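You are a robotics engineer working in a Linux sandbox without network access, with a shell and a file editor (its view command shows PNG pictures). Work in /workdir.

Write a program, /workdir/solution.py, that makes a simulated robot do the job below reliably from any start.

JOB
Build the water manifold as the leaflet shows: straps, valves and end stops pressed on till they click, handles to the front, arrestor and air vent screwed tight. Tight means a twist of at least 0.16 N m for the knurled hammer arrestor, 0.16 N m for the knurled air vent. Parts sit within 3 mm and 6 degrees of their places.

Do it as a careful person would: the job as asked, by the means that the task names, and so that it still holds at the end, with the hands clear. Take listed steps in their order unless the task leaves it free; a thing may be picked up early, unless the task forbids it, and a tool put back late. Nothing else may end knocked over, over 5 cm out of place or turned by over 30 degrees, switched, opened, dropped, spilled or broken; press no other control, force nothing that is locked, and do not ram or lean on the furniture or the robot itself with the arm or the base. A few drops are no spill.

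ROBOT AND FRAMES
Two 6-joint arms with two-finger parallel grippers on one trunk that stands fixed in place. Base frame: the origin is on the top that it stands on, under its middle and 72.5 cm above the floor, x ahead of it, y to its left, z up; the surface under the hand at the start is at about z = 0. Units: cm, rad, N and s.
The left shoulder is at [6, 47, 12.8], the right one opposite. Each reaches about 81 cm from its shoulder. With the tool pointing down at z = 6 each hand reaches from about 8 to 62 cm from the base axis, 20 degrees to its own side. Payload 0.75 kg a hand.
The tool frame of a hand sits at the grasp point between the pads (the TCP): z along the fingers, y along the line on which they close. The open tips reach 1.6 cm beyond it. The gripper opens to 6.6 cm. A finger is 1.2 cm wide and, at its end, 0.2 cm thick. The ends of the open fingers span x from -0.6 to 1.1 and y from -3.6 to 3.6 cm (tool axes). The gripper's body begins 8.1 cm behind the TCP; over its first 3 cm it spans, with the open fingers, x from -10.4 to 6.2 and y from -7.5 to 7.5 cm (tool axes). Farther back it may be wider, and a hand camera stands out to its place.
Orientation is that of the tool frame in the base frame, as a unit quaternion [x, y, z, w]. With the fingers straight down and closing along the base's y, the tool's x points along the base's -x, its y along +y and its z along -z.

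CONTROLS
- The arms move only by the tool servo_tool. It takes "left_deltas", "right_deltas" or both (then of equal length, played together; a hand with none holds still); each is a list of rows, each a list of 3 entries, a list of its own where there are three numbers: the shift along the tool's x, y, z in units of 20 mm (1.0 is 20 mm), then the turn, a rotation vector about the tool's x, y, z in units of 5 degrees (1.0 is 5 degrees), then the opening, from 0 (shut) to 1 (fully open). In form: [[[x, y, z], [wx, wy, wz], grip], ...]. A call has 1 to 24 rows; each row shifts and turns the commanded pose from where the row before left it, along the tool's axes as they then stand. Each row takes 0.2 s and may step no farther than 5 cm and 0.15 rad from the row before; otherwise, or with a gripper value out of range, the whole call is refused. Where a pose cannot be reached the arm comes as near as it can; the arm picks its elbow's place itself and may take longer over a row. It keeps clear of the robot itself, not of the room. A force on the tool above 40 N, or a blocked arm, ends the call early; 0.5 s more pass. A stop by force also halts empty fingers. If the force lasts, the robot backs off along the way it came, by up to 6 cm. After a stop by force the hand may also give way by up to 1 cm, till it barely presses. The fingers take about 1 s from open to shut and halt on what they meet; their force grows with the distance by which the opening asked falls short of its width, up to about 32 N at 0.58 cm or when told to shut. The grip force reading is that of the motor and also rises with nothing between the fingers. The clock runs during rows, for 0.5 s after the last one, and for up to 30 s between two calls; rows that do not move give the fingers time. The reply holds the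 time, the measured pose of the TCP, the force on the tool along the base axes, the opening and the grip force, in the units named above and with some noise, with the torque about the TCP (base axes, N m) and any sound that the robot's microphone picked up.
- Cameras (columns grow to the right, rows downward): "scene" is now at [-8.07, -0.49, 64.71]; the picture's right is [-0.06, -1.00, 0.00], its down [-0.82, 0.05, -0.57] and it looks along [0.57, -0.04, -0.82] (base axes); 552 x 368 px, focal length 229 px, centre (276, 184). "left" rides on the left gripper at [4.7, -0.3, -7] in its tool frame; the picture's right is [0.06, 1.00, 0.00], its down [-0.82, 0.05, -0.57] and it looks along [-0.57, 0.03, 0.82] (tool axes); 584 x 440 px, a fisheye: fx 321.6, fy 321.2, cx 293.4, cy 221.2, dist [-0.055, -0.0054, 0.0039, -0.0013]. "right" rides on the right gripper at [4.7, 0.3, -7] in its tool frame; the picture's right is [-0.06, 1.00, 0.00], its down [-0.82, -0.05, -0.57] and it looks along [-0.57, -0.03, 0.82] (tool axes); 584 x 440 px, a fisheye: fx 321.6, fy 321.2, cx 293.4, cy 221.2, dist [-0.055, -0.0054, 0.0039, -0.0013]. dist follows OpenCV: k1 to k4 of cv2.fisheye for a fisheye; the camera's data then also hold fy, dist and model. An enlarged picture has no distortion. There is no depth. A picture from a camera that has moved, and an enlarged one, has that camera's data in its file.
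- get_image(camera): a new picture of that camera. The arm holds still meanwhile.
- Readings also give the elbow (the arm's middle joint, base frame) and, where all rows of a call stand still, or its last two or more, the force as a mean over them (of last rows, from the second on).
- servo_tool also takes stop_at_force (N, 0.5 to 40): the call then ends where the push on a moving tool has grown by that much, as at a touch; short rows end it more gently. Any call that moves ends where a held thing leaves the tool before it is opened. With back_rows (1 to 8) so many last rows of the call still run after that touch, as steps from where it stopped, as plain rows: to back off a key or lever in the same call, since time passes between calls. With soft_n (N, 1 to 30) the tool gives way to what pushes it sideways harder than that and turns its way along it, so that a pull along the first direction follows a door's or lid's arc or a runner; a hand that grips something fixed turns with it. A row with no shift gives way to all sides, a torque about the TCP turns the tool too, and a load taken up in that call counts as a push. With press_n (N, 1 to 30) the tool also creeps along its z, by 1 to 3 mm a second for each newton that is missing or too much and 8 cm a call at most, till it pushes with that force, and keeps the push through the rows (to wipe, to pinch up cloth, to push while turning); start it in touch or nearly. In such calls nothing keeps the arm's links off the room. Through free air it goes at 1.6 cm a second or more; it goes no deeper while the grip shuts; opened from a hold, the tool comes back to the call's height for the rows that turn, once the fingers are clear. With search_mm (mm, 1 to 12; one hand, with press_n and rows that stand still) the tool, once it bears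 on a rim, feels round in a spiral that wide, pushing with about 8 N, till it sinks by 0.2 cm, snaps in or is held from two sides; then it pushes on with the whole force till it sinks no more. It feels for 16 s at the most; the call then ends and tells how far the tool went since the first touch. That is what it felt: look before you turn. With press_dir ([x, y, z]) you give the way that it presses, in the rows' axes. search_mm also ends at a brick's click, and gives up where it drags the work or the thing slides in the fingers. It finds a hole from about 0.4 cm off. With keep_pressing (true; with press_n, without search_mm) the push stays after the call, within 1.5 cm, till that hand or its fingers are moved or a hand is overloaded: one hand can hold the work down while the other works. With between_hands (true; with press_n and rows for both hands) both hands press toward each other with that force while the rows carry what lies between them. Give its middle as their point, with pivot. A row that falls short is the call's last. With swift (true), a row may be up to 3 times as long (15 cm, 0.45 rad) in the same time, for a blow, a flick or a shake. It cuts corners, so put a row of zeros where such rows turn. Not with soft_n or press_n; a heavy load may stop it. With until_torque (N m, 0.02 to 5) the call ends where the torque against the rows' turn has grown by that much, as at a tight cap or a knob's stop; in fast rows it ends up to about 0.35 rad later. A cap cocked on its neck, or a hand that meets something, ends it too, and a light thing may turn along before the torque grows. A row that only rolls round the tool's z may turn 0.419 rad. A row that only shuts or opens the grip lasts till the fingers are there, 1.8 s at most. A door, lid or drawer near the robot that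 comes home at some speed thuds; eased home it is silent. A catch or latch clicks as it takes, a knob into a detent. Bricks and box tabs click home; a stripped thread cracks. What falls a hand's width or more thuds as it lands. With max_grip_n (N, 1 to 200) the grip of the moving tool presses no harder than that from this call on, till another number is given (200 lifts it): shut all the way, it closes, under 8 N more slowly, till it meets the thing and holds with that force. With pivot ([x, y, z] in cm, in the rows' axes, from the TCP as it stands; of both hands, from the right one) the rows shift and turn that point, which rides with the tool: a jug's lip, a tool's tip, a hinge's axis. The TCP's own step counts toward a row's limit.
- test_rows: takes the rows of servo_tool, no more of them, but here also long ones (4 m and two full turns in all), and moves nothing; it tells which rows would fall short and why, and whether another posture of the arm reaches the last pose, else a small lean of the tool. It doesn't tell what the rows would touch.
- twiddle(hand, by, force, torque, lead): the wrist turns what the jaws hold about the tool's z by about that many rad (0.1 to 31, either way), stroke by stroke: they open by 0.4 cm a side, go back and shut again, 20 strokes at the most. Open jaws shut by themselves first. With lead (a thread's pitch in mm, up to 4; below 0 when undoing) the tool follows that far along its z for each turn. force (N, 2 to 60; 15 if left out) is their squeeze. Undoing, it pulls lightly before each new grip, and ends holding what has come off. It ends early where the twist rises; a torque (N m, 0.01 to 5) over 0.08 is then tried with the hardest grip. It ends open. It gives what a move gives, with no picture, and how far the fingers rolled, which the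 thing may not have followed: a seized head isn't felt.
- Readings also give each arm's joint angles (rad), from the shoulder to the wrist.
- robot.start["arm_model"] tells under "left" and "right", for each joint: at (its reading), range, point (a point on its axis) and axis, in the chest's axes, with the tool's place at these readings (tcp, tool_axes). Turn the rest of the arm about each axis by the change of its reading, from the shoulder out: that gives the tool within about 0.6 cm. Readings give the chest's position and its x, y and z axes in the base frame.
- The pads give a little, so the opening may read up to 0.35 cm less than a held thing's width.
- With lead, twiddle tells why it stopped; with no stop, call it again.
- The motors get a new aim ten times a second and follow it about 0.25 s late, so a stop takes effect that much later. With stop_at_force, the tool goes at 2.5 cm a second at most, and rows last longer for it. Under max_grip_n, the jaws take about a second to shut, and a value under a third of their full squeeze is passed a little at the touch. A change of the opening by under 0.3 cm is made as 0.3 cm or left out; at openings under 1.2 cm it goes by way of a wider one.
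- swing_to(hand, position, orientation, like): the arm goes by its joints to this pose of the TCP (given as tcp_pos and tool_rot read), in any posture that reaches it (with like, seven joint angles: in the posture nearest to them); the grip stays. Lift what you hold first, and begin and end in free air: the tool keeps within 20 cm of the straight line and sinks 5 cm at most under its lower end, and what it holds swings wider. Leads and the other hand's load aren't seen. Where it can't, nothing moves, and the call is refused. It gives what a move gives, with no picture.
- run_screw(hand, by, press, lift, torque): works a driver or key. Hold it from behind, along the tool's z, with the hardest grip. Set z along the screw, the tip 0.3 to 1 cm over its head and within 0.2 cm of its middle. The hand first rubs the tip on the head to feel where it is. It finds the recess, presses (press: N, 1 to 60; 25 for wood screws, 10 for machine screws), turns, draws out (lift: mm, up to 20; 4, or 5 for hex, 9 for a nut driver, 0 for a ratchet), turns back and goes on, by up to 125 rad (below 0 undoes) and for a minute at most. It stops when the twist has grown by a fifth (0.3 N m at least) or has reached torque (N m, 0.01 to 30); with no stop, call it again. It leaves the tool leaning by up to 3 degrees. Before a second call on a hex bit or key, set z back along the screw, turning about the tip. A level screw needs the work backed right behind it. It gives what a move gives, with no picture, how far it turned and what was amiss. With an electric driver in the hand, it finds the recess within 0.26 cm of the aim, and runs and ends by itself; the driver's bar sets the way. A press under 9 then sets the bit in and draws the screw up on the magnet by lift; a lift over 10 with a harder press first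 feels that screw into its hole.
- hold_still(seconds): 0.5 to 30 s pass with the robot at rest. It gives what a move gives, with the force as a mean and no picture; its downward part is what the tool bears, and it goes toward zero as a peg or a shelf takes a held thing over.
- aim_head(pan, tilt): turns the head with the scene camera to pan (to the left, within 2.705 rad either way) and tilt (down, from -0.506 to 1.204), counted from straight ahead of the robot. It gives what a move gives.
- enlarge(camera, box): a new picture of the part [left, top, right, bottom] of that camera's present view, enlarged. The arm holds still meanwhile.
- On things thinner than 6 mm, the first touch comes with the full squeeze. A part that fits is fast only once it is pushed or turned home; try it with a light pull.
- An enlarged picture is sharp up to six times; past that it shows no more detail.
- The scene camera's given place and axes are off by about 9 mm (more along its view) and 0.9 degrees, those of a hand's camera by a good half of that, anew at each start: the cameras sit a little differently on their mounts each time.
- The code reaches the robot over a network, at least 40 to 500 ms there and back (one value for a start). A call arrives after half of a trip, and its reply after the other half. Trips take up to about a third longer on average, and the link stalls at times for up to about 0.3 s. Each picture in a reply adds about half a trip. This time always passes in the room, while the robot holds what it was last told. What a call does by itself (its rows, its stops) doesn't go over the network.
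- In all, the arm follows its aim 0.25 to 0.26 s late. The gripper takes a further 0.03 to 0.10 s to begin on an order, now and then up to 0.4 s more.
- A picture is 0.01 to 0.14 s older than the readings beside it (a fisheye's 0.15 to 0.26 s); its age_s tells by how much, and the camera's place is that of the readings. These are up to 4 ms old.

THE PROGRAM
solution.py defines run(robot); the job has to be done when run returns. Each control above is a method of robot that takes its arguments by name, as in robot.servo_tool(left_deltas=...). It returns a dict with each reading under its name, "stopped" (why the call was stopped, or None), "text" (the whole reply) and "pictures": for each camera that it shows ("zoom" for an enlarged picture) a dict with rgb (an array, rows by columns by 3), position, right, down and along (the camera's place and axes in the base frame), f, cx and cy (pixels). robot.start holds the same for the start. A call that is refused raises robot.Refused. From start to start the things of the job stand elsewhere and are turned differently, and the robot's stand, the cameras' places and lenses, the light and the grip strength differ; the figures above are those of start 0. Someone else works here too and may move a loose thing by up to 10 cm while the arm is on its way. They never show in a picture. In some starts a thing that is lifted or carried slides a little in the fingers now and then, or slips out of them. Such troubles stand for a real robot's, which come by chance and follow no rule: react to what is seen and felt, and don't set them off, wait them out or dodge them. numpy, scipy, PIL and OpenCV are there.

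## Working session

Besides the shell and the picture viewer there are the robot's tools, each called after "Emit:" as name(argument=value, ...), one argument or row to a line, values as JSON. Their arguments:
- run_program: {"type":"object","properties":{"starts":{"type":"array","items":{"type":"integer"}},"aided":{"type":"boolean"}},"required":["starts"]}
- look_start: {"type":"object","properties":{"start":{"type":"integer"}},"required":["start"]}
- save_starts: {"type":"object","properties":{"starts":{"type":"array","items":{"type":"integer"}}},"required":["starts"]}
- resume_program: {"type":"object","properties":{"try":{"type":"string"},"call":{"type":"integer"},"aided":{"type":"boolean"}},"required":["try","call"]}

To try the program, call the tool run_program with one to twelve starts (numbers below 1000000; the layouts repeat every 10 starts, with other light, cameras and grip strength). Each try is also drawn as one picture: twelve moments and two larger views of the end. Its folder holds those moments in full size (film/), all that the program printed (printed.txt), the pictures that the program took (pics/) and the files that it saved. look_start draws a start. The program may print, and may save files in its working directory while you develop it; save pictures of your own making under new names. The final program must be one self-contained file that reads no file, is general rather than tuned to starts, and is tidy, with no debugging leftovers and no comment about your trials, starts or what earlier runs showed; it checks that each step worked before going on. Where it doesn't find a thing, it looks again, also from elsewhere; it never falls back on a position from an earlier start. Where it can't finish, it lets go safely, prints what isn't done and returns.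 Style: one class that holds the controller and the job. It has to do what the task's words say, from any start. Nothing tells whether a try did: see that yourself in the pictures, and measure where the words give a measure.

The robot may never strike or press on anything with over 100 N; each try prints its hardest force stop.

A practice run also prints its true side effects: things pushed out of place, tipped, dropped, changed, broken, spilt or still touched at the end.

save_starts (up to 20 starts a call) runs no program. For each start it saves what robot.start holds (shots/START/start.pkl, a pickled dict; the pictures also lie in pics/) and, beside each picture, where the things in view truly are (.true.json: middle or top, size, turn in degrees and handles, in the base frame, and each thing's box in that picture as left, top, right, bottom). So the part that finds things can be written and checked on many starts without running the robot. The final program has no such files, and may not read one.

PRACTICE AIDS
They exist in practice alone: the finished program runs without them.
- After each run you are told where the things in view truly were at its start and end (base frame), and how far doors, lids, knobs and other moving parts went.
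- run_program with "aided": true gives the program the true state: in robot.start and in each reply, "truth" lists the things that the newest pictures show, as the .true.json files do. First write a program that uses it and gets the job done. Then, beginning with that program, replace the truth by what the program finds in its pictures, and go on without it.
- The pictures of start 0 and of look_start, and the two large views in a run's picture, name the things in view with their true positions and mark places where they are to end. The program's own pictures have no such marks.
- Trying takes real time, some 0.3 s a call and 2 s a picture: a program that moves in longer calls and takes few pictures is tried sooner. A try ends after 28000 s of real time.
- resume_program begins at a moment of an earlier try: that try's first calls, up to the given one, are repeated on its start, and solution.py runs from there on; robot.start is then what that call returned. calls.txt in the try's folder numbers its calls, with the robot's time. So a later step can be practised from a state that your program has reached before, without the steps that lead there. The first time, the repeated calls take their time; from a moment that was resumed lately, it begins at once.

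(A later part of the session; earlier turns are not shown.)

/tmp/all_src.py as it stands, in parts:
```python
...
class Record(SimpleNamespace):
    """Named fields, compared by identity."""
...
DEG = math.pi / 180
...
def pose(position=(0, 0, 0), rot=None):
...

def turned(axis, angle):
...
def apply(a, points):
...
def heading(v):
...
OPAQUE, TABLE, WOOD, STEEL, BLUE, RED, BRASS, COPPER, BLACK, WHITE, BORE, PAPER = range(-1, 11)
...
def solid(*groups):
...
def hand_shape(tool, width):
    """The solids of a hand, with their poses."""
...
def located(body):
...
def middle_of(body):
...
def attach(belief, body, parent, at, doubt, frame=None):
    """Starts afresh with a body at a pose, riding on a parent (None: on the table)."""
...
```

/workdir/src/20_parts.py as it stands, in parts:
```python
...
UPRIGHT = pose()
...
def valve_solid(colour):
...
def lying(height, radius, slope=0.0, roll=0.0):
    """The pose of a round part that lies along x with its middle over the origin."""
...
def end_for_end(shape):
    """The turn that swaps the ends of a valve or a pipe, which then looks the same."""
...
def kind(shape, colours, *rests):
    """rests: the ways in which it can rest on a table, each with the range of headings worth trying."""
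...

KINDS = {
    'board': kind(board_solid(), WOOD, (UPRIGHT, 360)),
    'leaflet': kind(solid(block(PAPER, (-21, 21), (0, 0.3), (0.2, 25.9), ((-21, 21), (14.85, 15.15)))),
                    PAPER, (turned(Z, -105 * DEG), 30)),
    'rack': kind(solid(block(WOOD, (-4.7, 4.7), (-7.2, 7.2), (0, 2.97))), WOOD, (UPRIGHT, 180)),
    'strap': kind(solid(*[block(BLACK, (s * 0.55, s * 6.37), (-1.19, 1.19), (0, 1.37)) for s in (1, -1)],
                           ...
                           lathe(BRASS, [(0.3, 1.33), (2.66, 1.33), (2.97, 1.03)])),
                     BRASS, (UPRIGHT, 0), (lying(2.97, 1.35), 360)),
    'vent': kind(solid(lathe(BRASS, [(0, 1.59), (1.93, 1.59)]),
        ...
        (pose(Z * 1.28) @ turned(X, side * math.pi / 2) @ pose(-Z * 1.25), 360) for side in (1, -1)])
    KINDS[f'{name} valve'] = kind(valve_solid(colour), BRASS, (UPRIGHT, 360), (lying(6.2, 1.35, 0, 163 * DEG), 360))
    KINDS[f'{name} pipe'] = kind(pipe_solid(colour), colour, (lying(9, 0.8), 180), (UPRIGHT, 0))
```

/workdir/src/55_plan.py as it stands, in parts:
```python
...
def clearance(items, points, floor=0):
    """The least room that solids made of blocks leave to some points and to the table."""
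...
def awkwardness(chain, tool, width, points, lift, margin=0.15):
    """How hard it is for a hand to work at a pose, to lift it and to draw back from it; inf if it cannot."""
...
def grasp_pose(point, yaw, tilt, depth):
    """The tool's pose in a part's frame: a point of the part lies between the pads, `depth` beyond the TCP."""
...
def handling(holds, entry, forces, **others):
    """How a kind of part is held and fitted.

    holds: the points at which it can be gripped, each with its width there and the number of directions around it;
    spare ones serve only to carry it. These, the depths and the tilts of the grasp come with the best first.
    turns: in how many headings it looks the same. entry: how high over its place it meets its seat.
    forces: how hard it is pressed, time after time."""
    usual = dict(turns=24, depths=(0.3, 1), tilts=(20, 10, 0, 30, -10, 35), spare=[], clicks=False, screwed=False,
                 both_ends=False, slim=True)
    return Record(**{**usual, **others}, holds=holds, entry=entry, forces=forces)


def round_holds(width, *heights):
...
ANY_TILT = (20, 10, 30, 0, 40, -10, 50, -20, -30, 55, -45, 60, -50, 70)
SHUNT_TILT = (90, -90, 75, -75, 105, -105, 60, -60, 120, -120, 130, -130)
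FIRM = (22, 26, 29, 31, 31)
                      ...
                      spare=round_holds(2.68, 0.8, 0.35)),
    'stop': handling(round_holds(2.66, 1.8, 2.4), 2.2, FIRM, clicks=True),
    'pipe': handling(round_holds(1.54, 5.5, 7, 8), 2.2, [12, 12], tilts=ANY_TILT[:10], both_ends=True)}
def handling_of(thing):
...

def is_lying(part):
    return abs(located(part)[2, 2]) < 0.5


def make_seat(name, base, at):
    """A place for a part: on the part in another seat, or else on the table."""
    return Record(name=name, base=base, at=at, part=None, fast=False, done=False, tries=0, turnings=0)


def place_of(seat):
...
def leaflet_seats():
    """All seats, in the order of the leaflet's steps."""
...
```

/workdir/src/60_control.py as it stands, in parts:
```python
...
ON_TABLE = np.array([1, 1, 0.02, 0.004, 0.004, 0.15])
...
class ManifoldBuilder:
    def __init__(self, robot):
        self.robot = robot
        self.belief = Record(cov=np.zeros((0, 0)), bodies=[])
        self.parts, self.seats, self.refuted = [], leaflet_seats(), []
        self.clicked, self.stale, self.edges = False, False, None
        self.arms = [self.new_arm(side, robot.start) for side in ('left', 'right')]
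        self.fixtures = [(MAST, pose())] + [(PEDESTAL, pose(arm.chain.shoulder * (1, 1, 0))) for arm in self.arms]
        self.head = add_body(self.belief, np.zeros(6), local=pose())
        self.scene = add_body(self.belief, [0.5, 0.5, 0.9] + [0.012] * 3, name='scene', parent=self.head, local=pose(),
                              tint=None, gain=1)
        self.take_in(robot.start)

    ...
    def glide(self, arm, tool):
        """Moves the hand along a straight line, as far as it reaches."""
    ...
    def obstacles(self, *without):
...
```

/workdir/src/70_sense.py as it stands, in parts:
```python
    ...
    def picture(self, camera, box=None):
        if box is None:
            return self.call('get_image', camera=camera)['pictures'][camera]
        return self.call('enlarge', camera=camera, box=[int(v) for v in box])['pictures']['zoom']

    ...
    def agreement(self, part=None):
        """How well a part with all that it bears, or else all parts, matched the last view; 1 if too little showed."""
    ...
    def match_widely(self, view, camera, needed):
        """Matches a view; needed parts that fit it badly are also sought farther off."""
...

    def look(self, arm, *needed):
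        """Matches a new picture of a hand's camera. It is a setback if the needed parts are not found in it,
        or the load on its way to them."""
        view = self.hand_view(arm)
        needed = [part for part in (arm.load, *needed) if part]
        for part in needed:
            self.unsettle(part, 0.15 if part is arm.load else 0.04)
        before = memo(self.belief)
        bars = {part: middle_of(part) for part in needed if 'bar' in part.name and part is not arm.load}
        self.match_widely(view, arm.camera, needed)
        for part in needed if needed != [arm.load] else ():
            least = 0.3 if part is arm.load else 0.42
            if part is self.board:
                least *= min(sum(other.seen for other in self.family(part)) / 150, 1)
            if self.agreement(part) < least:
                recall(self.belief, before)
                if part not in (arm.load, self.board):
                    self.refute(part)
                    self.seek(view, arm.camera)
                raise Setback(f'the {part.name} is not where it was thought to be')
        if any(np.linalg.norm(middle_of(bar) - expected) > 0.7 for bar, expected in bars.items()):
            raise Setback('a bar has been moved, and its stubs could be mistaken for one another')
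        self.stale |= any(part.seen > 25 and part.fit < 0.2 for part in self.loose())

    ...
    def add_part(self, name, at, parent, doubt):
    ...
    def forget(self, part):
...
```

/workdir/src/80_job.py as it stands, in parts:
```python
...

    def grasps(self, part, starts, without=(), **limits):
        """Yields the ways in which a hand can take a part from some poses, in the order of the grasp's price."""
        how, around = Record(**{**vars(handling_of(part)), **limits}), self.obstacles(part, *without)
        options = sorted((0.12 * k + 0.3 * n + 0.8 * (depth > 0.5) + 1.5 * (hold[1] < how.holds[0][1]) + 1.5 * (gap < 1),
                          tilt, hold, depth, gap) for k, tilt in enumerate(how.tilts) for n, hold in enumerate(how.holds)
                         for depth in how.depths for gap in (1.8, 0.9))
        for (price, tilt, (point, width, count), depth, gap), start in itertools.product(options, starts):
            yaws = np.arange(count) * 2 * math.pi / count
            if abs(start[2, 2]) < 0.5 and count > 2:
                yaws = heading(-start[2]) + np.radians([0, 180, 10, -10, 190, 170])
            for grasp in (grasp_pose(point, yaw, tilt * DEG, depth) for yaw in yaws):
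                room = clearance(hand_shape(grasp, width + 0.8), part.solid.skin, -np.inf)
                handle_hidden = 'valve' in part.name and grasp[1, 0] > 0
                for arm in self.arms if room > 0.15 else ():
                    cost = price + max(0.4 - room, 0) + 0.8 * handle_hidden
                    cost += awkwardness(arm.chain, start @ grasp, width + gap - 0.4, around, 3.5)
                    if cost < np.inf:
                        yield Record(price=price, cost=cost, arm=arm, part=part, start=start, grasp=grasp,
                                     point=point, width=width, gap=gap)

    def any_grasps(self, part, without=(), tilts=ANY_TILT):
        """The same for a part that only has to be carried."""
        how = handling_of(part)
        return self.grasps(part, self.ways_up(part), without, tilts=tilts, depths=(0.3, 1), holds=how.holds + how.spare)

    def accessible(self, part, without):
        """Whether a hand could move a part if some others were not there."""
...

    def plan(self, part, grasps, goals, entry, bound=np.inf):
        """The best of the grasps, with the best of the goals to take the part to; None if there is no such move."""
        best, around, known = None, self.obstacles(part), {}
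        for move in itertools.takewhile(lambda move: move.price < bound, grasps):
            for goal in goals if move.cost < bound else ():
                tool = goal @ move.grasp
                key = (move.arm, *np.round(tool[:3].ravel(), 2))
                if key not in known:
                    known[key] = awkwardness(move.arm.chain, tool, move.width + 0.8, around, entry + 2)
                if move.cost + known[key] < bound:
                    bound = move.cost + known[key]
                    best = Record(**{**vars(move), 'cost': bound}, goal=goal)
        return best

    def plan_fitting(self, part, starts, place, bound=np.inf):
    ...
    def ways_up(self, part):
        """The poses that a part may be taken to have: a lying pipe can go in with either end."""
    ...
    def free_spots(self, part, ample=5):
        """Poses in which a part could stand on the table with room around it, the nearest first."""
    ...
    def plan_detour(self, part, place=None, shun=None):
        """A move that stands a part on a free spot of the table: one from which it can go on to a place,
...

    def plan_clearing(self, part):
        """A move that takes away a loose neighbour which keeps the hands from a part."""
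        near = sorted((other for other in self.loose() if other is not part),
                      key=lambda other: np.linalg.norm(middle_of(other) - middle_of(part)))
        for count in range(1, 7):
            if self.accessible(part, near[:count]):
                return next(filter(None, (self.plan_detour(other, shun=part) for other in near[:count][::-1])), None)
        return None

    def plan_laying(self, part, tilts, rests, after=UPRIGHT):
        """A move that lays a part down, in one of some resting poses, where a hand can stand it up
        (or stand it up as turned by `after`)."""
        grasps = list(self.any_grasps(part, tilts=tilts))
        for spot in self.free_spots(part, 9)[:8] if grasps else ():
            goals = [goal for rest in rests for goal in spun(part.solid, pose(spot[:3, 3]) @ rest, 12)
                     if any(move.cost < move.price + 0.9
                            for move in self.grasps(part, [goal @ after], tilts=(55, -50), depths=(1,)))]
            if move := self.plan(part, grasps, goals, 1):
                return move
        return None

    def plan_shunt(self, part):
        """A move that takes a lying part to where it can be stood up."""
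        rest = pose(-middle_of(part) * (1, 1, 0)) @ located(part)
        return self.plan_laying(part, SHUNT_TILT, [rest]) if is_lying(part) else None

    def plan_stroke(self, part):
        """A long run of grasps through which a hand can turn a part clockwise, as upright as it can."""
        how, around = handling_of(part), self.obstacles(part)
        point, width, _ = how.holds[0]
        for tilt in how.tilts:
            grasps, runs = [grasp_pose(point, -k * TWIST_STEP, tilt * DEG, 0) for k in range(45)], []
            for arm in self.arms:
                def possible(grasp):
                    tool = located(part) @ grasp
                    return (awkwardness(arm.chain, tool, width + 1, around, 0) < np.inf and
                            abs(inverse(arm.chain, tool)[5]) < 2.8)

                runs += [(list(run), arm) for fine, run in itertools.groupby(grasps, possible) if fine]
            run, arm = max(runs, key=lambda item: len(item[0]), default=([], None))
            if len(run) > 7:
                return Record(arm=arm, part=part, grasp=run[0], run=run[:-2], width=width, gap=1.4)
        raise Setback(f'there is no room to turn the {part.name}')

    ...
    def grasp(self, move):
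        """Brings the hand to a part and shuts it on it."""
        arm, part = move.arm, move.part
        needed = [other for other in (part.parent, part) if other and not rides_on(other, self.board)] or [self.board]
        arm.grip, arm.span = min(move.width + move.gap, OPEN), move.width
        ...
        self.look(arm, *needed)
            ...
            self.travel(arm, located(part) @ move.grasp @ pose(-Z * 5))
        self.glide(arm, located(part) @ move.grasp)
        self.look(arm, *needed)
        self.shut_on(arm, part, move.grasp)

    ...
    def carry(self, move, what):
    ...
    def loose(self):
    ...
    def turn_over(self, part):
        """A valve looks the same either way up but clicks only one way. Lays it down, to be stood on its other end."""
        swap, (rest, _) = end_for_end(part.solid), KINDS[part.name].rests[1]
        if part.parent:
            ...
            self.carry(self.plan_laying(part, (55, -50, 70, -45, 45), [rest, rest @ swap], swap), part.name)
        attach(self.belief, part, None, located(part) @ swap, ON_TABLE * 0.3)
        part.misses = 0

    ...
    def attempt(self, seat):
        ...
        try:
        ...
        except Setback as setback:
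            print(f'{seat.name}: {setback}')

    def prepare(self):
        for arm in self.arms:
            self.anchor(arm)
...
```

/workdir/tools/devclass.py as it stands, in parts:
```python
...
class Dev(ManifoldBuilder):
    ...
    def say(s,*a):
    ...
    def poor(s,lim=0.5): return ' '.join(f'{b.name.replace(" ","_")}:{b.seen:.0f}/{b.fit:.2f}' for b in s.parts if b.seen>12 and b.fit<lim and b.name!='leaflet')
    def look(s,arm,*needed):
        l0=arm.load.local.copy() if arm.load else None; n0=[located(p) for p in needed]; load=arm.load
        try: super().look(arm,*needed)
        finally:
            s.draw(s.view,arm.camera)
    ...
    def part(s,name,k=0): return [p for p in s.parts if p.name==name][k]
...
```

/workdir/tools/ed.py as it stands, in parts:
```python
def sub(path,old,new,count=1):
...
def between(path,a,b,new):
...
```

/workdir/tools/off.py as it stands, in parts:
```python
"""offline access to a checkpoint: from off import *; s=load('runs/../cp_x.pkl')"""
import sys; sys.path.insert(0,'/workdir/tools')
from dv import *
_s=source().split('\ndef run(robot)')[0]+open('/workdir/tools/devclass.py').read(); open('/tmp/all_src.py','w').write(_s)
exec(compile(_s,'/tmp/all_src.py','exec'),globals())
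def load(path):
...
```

```bash
cd /workdir; cp -r src src_bak_034; cat > /tmp/e5.py <<'E'
import sys; sys.path.insert(0,'/workdir/tools')
from ed import *
K='/workdir/src/20_parts.py'; P='/workdir/src/55_plan.py'; C='/workdir/src/60_control.py'; S='/workdir/src/70_sense.py'; J='/workdir/src/80_job.py'
sub(K,"""    KINDS[f'{name} valve'] = kind(valve_solid(colour), BRASS, (UPRIGHT, 360), (lying(6.2, 1.35, 0, 163 * DEG), 360))
""","""    KINDS[f'{name} valve'] = kind(valve_solid(colour), BRASS, (UPRIGHT, 360), (ON_SIDE, 360), (ON_HANDLE, 180))
""")
sub(K,"KINDS = {","ON_SIDE, ON_HANDLE = lying(6.2, 1.35, 0, 163 * DEG), lying(6.2, 2.635, 0, 90 * DEG)\nKINDS = {")
sub(P,"""    usual = dict(turns=24, depths=(0.3, 1), tilts=(20, 10, 0, 30, -10, 35), spare=[], clicks=False, screwed=False,
                 both_ends=False, slim=True)""","""    usual = dict(turns=24, depths=(0.3, 1), tilts=(20, 10, 0, 30, -10, 35, -20, 25, 15, -15, -25, 40), spare=[],
                 clicks=False, screwed=False, both_ends=False, slim=True)""")
sub(C,"""        self.parts, self.seats, self.refuted = [], leaflet_seats(), []""","""        self.parts, self.seats, self.refuted, self.mishaps = [], leaflet_seats(), [], []""")
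between(J,"    def grasps(self","    def any_grasps(",'''    def trouble(self, tool):
        """How often something has gone wrong with a hand at about this pose."""
        return sum(np.linalg.norm(tool[:3, 3] - at[:3, 3]) < 7 and np.sum(tool[:3, :3] * at[:3, :3]) > 2.87
                   for at in self.mishaps)

    def grasps(self, part, starts, without=(), **limits):
        """Yields the ways in which a hand can take a part from some poses, in the order of the grasp's price."""
        how, around = Record(**{**vars(handling_of(part)), **limits}), self.obstacles(part, *without)
        options = sorted((0.12 * k + 0.3 * n + 0.8 * (depth > 0.5) + 1.5 * (hold[1] < how.holds[0][1]) + 1.5 * (gap < 1),
                          tilt, hold, depth, gap) for k, tilt in enumerate(how.tilts) for n, hold in enumerate(how.holds)
                         for depth in how.depths for gap in (1.8, 0.9))
        for (price, tilt, (point, width, count), depth, gap), start in itertools.product(options, starts):
            yaws = np.arange(count) * 2 * math.pi / count
            if abs(start[2, 2]) < 0.5 and count > 2:
                yaws = heading(-start[2]) + np.radians([0, 180, 10, -10, 190, 170, 20, -20, 200, 160])
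            for grasp in (grasp_pose(point, yaw, tilt * DEG, depth) for yaw in yaws):
                room = clearance(hand_shape(grasp, width + 0.8) + hand_shape(grasp, width + gap), part.solid.skin, -99)
                handle_hidden, trouble = 'valve' in part.name and grasp[1, 0] > 0, self.trouble(start @ grasp)
                for arm in self.arms if room > 0.15 and trouble < 3 else ():
                    cost = price + 4 * max(0.4 - room, 0) + 0.8 * handle_hidden + trouble
                    cost += awkwardness(arm.chain, start @ grasp, width + gap - 0.4, around, 3.5)
                    if cost < np.inf:
                        yield Record(price=price, cost=cost, arm=arm, part=part, start=start, grasp=grasp,
                                     point=point, width=width, gap=gap)

''')
sub(J,"""                    known[key] = awkwardness(move.arm.chain, tool, move.width + 0.8, around, entry + 2)
""","""                    known[key] = awkwardness(move.arm.chain, tool, move.width + 0.8, around, entry + 2)
                    known[key] += self.trouble(tool)
""")
between(J,"    def plan_clearing(","    def plan_laying(",'''    def plan_clearing(self, part):
        """A move that takes away a loose neighbour which may keep the hands from a part."""
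        gaps = {other: np.linalg.norm(middle_of(other) - middle_of(part)) for other in self.loose() if other is not part}
        moves = (self.plan_detour(other, shun=part) for other in sorted(gaps, key=gaps.get) if gaps[other] < 15)
        return next(filter(None, moves), None)

''')
sub(J,"self.free_spots(part, 9)[:8] if","self.free_spots(part, 9) if")
between(J,"        swap, (rest, _) = end_for_end","        attach(self.belief, part, None, located(part) @ swap","""        swap = end_for_end(part.solid)
        if part.parent:
            self.carry(self.plan_detour(part), part.name)
        if not is_lying(part):
            move = self.plan_laying(part, (55, -50, 70, -45, 45), [ON_SIDE, ON_SIDE @ swap], swap)
            self.carry(move or self.plan_laying(part, (55, -50, 70, -45, 45), [ON_HANDLE], swap), part.name)
""")
sub(J,"""        self.glide(arm, located(part) @ move.grasp)
        self.look(arm, *needed)
""","""        self.glide(arm, located(part) @ move.grasp)
        self.look(arm, *needed, enough=0.3)
""")
sub(S,"def look(self, arm, *needed):","def look(self, arm, *needed, enough=0.42):")
sub(S,"least = 0.3 if part is arm.load else 0.42","least = 0.3 if part is arm.load else enough")
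sub(J,"""            print(f'{seat.name}: {setback}')

    def prepare""","""            print(f'{seat.name}: {setback}')
            self.mishaps += [located(arm) for arm in self.arms if not arm.parked]

    def prepare""")
D='/workdir/tools/devclass.py'
sub(D,"def look(s,arm,*needed):","def match_widely(s,view,camera,needed):\n        super().match_widely(view,camera,needed); s.last=[round(float(s.agreement(p)),2) for p in needed]\n    def look(s,arm,*needed,**k):")
sub(D,"try: super().look(arm,*needed)\n","try: super().look(arm,*needed,**k)\n        except Setback: s.say('  failed look',s.last); raise\n")
sub('/workdir/tools/off.py',"    return s\ndef stream","    s.__dict__.setdefault('mishaps',[])\n    return s\ndef stream")
E
python3 /tmp/e5.py; grep -n "accessible" src/*.py; cat > /tmp/t11.py <<'E'
import sys; sys.path.insert(0,'/workdir/tools')
from off import *
import glob,time
os.chdir('/tmp')
def tilt(g): return round(math.degrees(math.atan2(-g[2,0],-g[2,2])))
s=load(sorted(glob.glob(f'/workdir/runs/034_start159/cp_01_*.pkl'))[0])
keep={p.name:p for p in s.parts}
def scene(bx,by,z0):
    s.parts=[keep['board'],keep['leaflet']]; s.seats=leaflet_seats(); s.seats[0].part=keep['board']
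    keep['board'].local=pose((bx,by,0))@turned(Z,-90*DEG); keep['leaflet'].local=pose((bx+24,by,0))@turned(Z,-90*DEG)
    for a,sg in zip(s.arms,(1,-1)):
        a.chain=Record(**{**vars(a.nominal),'zero':np.array([sg*z0,0,0,0,0,0])})
    out=[]
    for k,seat in enumerate(s.seats[1:],1):
        p=s.add_part(seat.name,place_of(seat),seat.base.part,ON_TABLE); seat.part=p; how=handling_of(p)
        best=None
        for m in s.grasps(p,[place_of(seat)]):
            if best and m.price>best[0]: break
            c=m.price+awkwardness(m.arm.chain,m.start@m.grasp,m.width+0.8,s.obstacles(p),how.entry+2)
            if c<np.inf and (not best or c<best[0]): best=(c,m)
        t=f'{k}:'+(f'{best[0]:.1f}' if best else 'NONE')
        if how.screwed:
            try: m=s.plan_stroke(p); t+=f'/{len(m.run)}'
            except Setback: t+='/NOSTROKE'
        out.append(t)
    print(bx,by,z0,*out,flush=True)
for a in sys.argv[1:]: scene(*eval(a))
E
cd tools; (OMP_NUM_THREADS=1 timeout 550 python3 /tmp/t11.py 17,-5,0 17,-5,0.03 17,-5,0.06 17,0,0.03 17,5,0.03 15,-5,0.02 > /tmp/a.txt 2>&1 & OMP_NUM_THREADS=1 timeout 550 python3 /tmp/t11.py 17,-5,-0.05 22,-5,0.04 22,5,0.04 32,0,0 37,0,0 37,-5,0 42,0,0 > /tmp/b.txt 2>&1; wait); cat /tmp/a.txt /tmp/b.txt
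```

```text
src/70_sense.py:283:                if part in self.parts and not part.confirmed and (in_view or not self.accessible(part, self.loose())):
src/80_job.py:34:    def accessible(self, part, without):
17 -5 0 1:0.0 2:2.8 3:0.5 4:0.5 5:0.2/7 6:0.0/18 7:0.4 8:0.1 9:0.1 10:0.1 11:0.3 12:0.5 13:1.2 14:2.2 15:0.0 16:0.1 17:0.0 18:0.0 19:0.8 20:0.3
17 -5 0.03 1:0.1 2:3.1 3:0.5 4:0.5 5:0.2/6 6:0.0/18 7:0.4 8:0.1 9:0.1 10:0.1 11:0.5 12:0.8 13:1.6 14:3.9 15:0.0 16:0.1 17:0.1 18:0.0 19:1.0 20:0.4
17 -5 0.06 1:0.3 2:3.3 3:0.5 4:0.7 5:0.5/7 6:0.0/18 7:0.4 8:0.1 9:0.1 10:0.1 11:0.5 12:1.1 13:1.9 14:NONE 15:0.0 16:0.1 17:0.1 18:0.0 19:1.4 20:0.6
17 0 0.03 1:0.4 2:3.4 3:0.5 4:0.5 5:0.5/7 6:0.0/18 7:0.1 8:0.1 9:0.1 10:0.1 11:0.2 12:0.5 13:2.2 14:3.2 15:0.0 16:0.1 17:0.0 18:0.0 19:0.7 20:0.2
17 5 0.03 1:0.2 2:3.2 3:0.5 4:0.5 5:0.5/6 6:0.2/18 7:0.1 8:0.1 9:0.1 10:0.1 11:0.1 12:0.4 13:2.4 14:2.6 15:0.1 16:0.0 17:0.0 18:0.0 19:0.2 20:0.1
15 -5 0.02 1:0.4 2:3.3 3:0.5 4:0.7 5:0.5/7 6:0.0/18 7:0.3 8:0.1 9:0.1 10:0.1 11:0.6 12:1.1 13:2.1 14:NONE 15:0.0 16:0.1 17:0.1 18:0.0 19:1.4 20:0.6
17 -5 -0.05 1:0.0 2:1.6 3:0.5 4:0.5 5:0.2/18 6:0.0/18 7:0.4 8:0.1 9:0.1 10:0.1 11:0.1 12:0.2 13:0.9 14:1.3 15:0.0 16:0.0 17:0.0 18:0.0 19:0.2 20:0.1
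22 -5 0.04 1:0.0 2:0.9 3:0.4 4:0.5 5:0.2/18 6:0.0/18 7:0.4 8:0.1 9:0.1 10:0.1 11:0.1 12:0.1 13:0.6 14:1.0 15:0.0 16:0.0 17:0.0 18:0.0 19:0.1 20:0.1
22 5 0.04 1:0.0 2:0.9 3:0.5 4:0.4 5:0.2/8 6:0.0/18 7:0.1 8:0.1 9:0.1 10:0.1 11:0.1 12:0.1 13:1.1 14:1.1 15:0.0 16:0.0 17:0.0 18:0.0 19:0.1 20:0.0
32 0 0 1:0.0 2:0.0 3:0.4 4:0.4 5:0.0/18 6:0.0/18 7:0.3 8:0.1 9:0.0 10:0.0 11:0.1 12:0.1 13:0.3 14:0.3 15:0.0 16:0.0 17:0.0 18:0.0 19:0.0 20:0.0
37 0 0 1:0.2 2:0.0 3:0.4 4:0.4 5:0.0/18 6:0.0/18 7:0.3 8:0.0 9:0.0 10:0.0 11:0.1 12:0.1 13:0.3 14:0.3 15:0.0 16:0.0 17:0.0 18:0.0 19:0.0 20:0.0
37 -5 0 1:0.0 2:0.0 3:0.4 4:0.4 5:0.0/18 6:0.0/18 7:0.3 8:0.1 9:0.0 10:0.0 11:0.1 12:0.1 13:0.3 14:0.4 15:0.0 16:0.1 17:0.0 18:0.0 19:0.0 20:0.0
42 0 0 1:0.3 2:0.2 3:0.4 4:0.4 5:0.0/18 6:0.1/18 7:0.7 8:0.3 9:0.0 10:0.0 11:0.0 12:0.1 13:0.3 14:0.3 15:0.0 16:0.3 17:0.0 18:0.0 19:0.0 20:0.0
```

```bash
cd /workdir; cat > /tmp/e6.py <<'E'
import sys; sys.path.insert(0,'/workdir/tools')
from ed import *
K='/workdir/src/20_parts.py'; P='/workdir/src/55_plan.py'; C='/workdir/src/60_control.py'; S='/workdir/src/70_sense.py'; J='/workdir/src/80_job.py'
sub(K,"BRASS, (UPRIGHT, 0), (lying(2.97, 1.35), 360)),","BRASS, (UPRIGHT, 0), (lying(2.97, 1.35), 360), (pose(Z * 2.97) @ turned(Y, math.pi), 0)),")
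sub(P,"'stop': handling(round_holds(2.66, 1.8, 2.4), 2.2, FIRM, clicks=True),","'stop': handling(round_holds(2.66, 1.8, 2.4), 2.2, FIRM, clicks=True, spare=round_holds(2.66, 1.2, 0.7)),")
between(J,"    def plan_shunt(","    def plan_stroke(",'''    def plan_shunt(self, part):
        """A move that lays a part which is not upright where it can be stood up."""
        if is_upright(part):
            return None
        same = pose(-middle_of(part) * (1, 1, 0)) @ located(part)
        return self.plan_laying(part, SHUNT_TILT, [same if is_lying(part) else KINDS[part.name].rests[1][0]])

''')
between(P,"def is_lying(","def make_seat(",'''def is_upright(part):
    return located(part)[2, 2] > 0.5


def is_lying(part):
    return abs(located(part)[2, 2]) < 0.5


''')
between(J,"    def accessible(","    def plan(self",'''    def accessible(self, part):
        """Whether a hand could move a part if the other loose ones were not there."""
        return any(self.any_grasps(part, self.loose(), ANY_TILT + SHUNT_TILT))

''')
sub(S,"self.accessible(part, self.loose())","self.accessible(part)")
E
python3 /tmp/e6.py; cat > /tmp/t12.py <<'E'
import sys; sys.path.insert(0,'/workdir/tools')
from off import *
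import glob,time
os.chdir('/tmp')
def tilt(g): return round(math.degrees(math.atan2(-g[2,0],-g[2,2])))
rng=np.random.default_rng(int(sys.argv[1]))
for cp,name,rest in eval(sys.argv[2]):
  s=load(sorted(glob.glob(f'/workdir/runs/034_start154/cp_{cp:02d}_*.pkl'))[0]); seat=s.seats[cp]
  part=[p for p in s.loose() if p.name==name][0]
  for p in s.loose():
    if p.name==name and p is not part: s.forget(p)
  tree=cKDTree(s.obstacles(part)[:,:2]); n=0
  while n<4:
    x,y,h=rng.uniform(10,45),rng.uniform(-40,40),rng.uniform(-180,180)
    at=pose((x,y,0))@turned(Z,h*DEG)@KINDS[name].rests[rest][0]
    if tree.query(apply(at,part.solid.skin)[:,:2])[0].min()<1 or math.hypot(x-6,abs(y)-47)<15.5 or (abs(x-located(s.board)[0,3])<10 and abs(y-located(s.board)[1,3])<20): continue
    n+=1; attach(s.belief,part,None,at,ON_TABLE); t=time.time(); out=[]
    for k in range(4):
        if s.plan_fitting(part,s.ways_up(part),place_of(seat)): out.append('fit'); break
        m=s.plan_detour(part,place_of(seat)); w='detour'
        if not m: m=s.plan_shunt(part); w='shunt'
        if not m: out.append('NONE acc=%s'%s.accessible(part)); break
        out.append(f'{w}{m.cost:.1f}/{tilt(m.grasp)}'); part.local=m.goal
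    print(name,rest,f'({x:.0f},{y:.0f}) {h:.0f}',*out,f'{time.time()-t:.0f}s',flush=True)
E
cd tools; (OMP_NUM_THREADS=1 timeout 550 python3 /tmp/t12.py 0 "[(13,'end stop',2),(13,'end stop',1),(11,'red valve',2),(11,'red valve',1),(1,'blue bar',1)]" > /tmp/a.txt 2>&1 & OMP_NUM_THREADS=1 timeout 550 python3 /tmp/t12.py 1 "[(5,'vent',1),(6,'arrestor',1),(15,'blue pipe',0),(19,'red pipe',0),(2,'red bar',2)]" > /tmp/b.txt 2>&1; wait); cat /tmp/a.txt /tmp/b.txt
```

```text
end stop 2 (11,25) 149 NONE acc=True 55s
end stop 2 (31,18) 16 NONE acc=True 57s
end stop 2 (40,-37) 83 shunt2.9/-130 detour1.9/50 fit 30s
end stop 2 (16,29) 15 shunt3.0/-130 detour2.2/55 fit 24s
end stop 1 (14,14) 53 detour2.1/50 fit 9s
end stop 1 (27,31) 156 detour6.8/-50 fit 7s
end stop 1 (41,-22) 44 detour3.8/60 fit 6s
end stop 1 (13,27) 103 shunt1.0/-90 detour3.3/-45 fit 15s
red valve 2 (18,30) -159 shunt0.2/-90 detour1.9/-45 fit 25s
red valve 2 (14,10) 154 shunt0.3/-90 detour2.7/-50 fit 19s
red valve 2 (25,36) -0 fit 2s
red valve 2 (43,-3) 93 detour1.5/-45 fit 19s
red valve 1 (25,19) 76 detour3.1/-45 fit 7s
red valve 1 (43,-31) 82 detour3.1/-45 fit 9s
red valve 1 (42,37) -175 detour3.5/-45 fit 7s
red valve 1 (40,38) 165 detour5.0/70 fit 6s
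blue bar 1 (41,32) -163 detour4.2/50 fit 2s
blue bar 1 (40,31) 4 shunt6.3/90 detour5.0/-45 fit 6s
blue bar 1 (43,39) 37 shunt3.7/75 detour5.2/-45 fit 6s
blue bar 1 (43,34) -28 shunt5.0/-75 shunt3.9/90 detour5.0/-45 fit 11s
vent 1 (28,36) -128 detour2.0/60 fit 6s
vent 1 (43,-15) -28 detour3.3/-50 fit 2s
vent 1 (28,-31) 44 shunt0.9/90 detour1.6/60 fit 7s
vent 1 (11,2) -15 detour6.2/70 fit 8s
arrestor 1 (40,30) -10 detour4.8/50 fit 13s
arrestor 1 (44,-28) -6 detour2.5/60 fit 3s
arrestor 1 (39,-35) 117 detour3.1/-50 fit 6s
arrestor 1 (40,11) 112 shunt1.0/90 detour3.8/-50 fit 12s
blue pipe 0 (45,-21) -88 NONE acc=True 81s
blue pipe 0 (13,-19) 95 NONE acc=True 78s
blue pipe 0 (34,-30) -45 NONE acc=True 94s
blue pipe 0 (31,27) 82 NONE acc=True 85s
red pipe 0 (14,-24) -78 NONE acc=True 72s
```

```bash
cd /workdir && wc -l src/* && cat src/55_plan.py
```

```text
   280 src/10_geom.py
    80 src/20_parts.py
   136 src/30_fit.py
   216 src/35_search.py
    99 src/40_arm.py
   172 src/50_belief.py
   172 src/55_plan.py
   204 src/60_control.py
   301 src/70_sense.py
   465 src/80_job.py
  2125 total


# ---------------------------------------------------------------- reach and room

DOWN = pose(rot=np.diag([-1.0, 1, -1]))
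OPEN = 6.6
WAIST = 1.325  # when its first joint reads more than this, an arm meets the stand
GUARD = [(x, side * y, z) for side in (1, -1)  # points of the hand that the robot keeps away from its pedestal
         for x, y, z in ((0, 3.3, 0.3), (1.8, 5.4, -5.5), (-1.8, 5.6, -5.5), (-9.6, 1.2, -12), (4.2, 1, -10))]


def parking(chain):
    return pose((34, math.copysign(50, chain.shoulder[1]), 28)) @ DOWN


def within(points, low, high):
    """For each box, given by two corners, which of the points lie in it."""
    inside = True
    for k in range(3):
        inside = inside & (points[:, k] > low[..., k, None]) & (points[:, k] < high[..., k, None])
    return inside


def clearance(items, points, floor=0):
    """The least room that solids made of blocks leave to some points and to the table."""
    world = compose(items)
    margin = np.where(world.material[:-1] == OPAQUE, 0.3, 0)
    room = world.blocks[..., 2].min(1) - margin - floor
    low, high = world.blocks.min(1) - 2, world.blocks.max(1) + 2
    points = points[within(points, low.min(0), high.max(0))]
    piece, point = np.nonzero(within(points, low, high))
    gaps = (np.einsum('kfc,kc->kf', world.normal[piece], points[point]) - world.level[piece]).max(1)
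    return min(room.min(), (gaps - margin[piece]).min(initial=2))


def room_at(chain, q, width, points, load=None):
    """The clearance of the hand and forearm in a posture, and of the box around a part that it carries."""
    *hand, _, forearm = arm_shape(chain, q, width)
    if load:
        box = Record(blocks=load.solid.bounds[None], cones=np.zeros((0, 9)), materials=np.array([BLACK]))
        hand.append((box, hand[-1][1] @ load.local))
    return clearance([*hand, forearm], points)


def ease(chain, q):
    """How far a posture keeps from the joints' limits, a straight elbow or wrist and the robot's body (rad)."""
    if q is None:
        return -1.0
    both = np.array([q, q - chain.zero])
    least = min((both - chain.limits[:, 0]).min(), (chain.limits[:, 1] - both).min(), q[2] - 0.4, q[4] - 0.2,
                3 * (WAIST - abs(both[1, 0])))
    if least > 0 and q[2] > 1.9:
        x, y, z = (apply(forward(chain, both[1])[0], GUARD) - chain.shoulder * (1, 1, 0)).T
        least = min(least, (np.hypot(x, y) - np.interp(z, (6, 13, 17), (13.8, 11.5, 6))).min() / 10)
    return least


def raised(chain, q, height):
    """A posture with the hand so much higher, and as much nearer to the shoulder as that takes."""
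    tool = forward(chain, q)[0]
    inward = unit((chain.shoulder - tool[:3, 3]) * (1, 1, 0))
    for way in np.arange(0, 2 * height, 0.5):
        found = inverse(chain, pose(Z * height + inward * way) @ tool)
        if ease(chain, found) >= min(ease(chain, q), 0.05):
            return found
    return q


def paced(chain, postures, stride):
    """Postures along a way, one for each row: `stride` cm apart, and closer at both ends."""
    postures = np.array(postures)
    fine = np.concatenate([np.linspace(a, b, 12, endpoint=False) for a, b in zip(postures, postures[1:])] + [postures[-1:]])
    tools = forward(chain, fine)[0]
    gone = np.r_[0, np.cumsum([max(np.linalg.norm(twist[:3]) / stride, np.linalg.norm(twist[3:]) / 0.11, 1e-6)
                               for twist in map(offset, tools[1:], tools)])]
    count = int(gone[-1]) + 3
    speeds = np.minimum(np.minimum(np.arange(1, count + 1) / 2, np.arange(count, 0, -1) / 3), 1)
    marks = np.cumsum(speeds) / speeds.sum() * gone[-1]
    return np.array([np.interp(marks, gone, joint) for joint in fine.T]).T


def awkwardness(chain, tool, width, points, lift, margin=0.15):
    """How hard it is for a hand to work at a pose, to lift it and to draw back from it; inf if it cannot."""
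    postures = []
    for at in (tool, lifted(tool, lift), tool @ pose(-Z * 5)):
        postures.append(inverse(chain, at))
        if ease(chain, postures[-1]) < margin / 5:
            return np.inf
    room = room_at(chain, postures[0], width, points)
    if room >= margin:
        room = min(room + 0.3, *(room_at(chain, q, width, points) for q in postures[1:]))
    if room < margin:
        return np.inf
    cramped = 4 * max(0.3 - min(ease(chain, q) for q in postures), 0) + 2 * max(0.9 - room, 0)
    return cramped + 0.1 * abs(postures[0][3]) + 0.05 * abs(postures[0][5])


def grasp_pose(point, yaw, tilt, depth):
    """The tool's pose in a part's frame: a point of the part lies between the pads, `depth` beyond the TCP."""
    return pose(point) @ turned(Z, yaw) @ turned(Y, -tilt) @ DOWN @ pose((-0.3 * depth, 0, -depth))


# ---------------------------------------------------------------- the leaflet's plan

def handling(holds, entry, forces, **others):
    """How a kind of part is held and fitted.

    holds: the points at which it can be gripped, each with its width there and the number of directions around it;
    spare ones serve only to carry it. These, the depths and the tilts of the grasp come with the best first.
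    turns: in how many headings it looks the same. entry: how high over its place it meets its seat.
    forces: how hard it is pressed, time after time."""
    usual = dict(turns=24, depths=(0.3, 1), tilts=(20, 10, 0, 30, -10, 35, -20, 25, 15, -15, -25, 40), spare=[],
                 clicks=False, screwed=False, both_ends=False, slim=True)
    return Record(**{**usual, **others}, holds=holds, entry=entry, forces=forces)


def round_holds(width, *heights):
    return [((0, 0, height), width, 24) for height in heights]


ANY_TILT = (20, 10, 30, 0, 40, -10, 50, -20, -30, 55, -45, 60, -50, 70)
SHUNT_TILT = (90, -90, 75, -75, 105, -105, 60, -60, 120, -120, 130, -130)
FIRM = (22, 26, 29, 31, 31)
HANDLING = {
    'bar': handling([((0, 0, 2.1), 2.56, 2), ((0, 0, 3.9), 1.54, 24)], 1.2, [5], turns=1, slim=False,
                    tilts=(0, 10, 20, -10, 30, -20, 40)),
    'strap': handling([((0, 0, 1.5), 2.38, 2)], 1.3, FIRM, turns=2, slim=False, tilts=(10, 0, 20, -10, 30, -20),
                      spare=[((x, 0, 1.5), 2.38, 2) for x in (3, -3, 5.5, -5.5)], clicks=True),
    'vent': handling(round_holds(3.56, 4.6, 5.3), 1.3, [6], tilts=(0, 15, -15, 30), depths=(0,), screwed=True),
    'arrestor': handling(round_holds(2.66, 7.5, 6), 1.3, [6], tilts=(0, 15, -15, 30), depths=(0,), screwed=True),
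    'valve': handling(round_holds(2.68, 4.5, 5.4, 5.85), 2.2, FIRM, turns=1, clicks=True,
                      spare=round_holds(2.68, 0.8, 0.35)),
    'stop': handling(round_holds(2.66, 1.8, 2.4), 2.2, FIRM, clicks=True, spare=round_holds(2.66, 1.2, 0.7)),
    'pipe': handling(round_holds(1.54, 5.5, 7, 8), 2.2, [12, 12], tilts=ANY_TILT[:10], both_ends=True)}


def handling_of(thing):
    return HANDLING[thing.name.split()[-1]]


def is_upright(part):
    return located(part)[2, 2] > 0.5


def is_lying(part):
    return abs(located(part)[2, 2]) < 0.5


def make_seat(name, base, at):
    """A place for a part: on the part in another seat, or else on the table."""
    return Record(name=name, base=base, at=at, part=None, fast=False, done=False, tries=0, turnings=0)


def place_of(seat):
    return seat.at if seat.base is None else located(seat.base.part) @ seat.at


def leaflet_seats():
    """All seats, in the order of the leaflet's steps."""
    def port(name, bar, number, height=2.55):
        return make_seat(name, bar, pose(((number - 3) * PORT_PITCH, 0, height)))

    board = make_seat('board', None, pose())
    blue = make_seat('blue bar', board, pose((0, BAR_ROW, 2.9)))
    red = make_seat('red bar', board, pose((0, -BAR_ROW, 2.9)))
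    straps = [make_seat('strap', board, pose((x, 0, 5.5)) @ turned(Z, math.pi / 2)) for x in (POST_X, -POST_X)]
    blue_valves = [port('blue valve', blue, number) for number in (4, 3, 2, 1)]
    red_valves = [port('red valve', red, number) for number in (1, 2)]
    return [board, blue, red, *straps, port('vent', red, 5, 2.7), port('arrestor', blue, 5, 2.7),
            *blue_valves, *red_valves, port('end stop', red, 3), port('end stop', red, 4),
            *[make_seat('blue pipe', valve, pose(Z * 4)) for valve in blue_valves],
            *[make_seat('red pipe', valve, pose(Z * 4)) for valve in red_valves[::-1]]]
```

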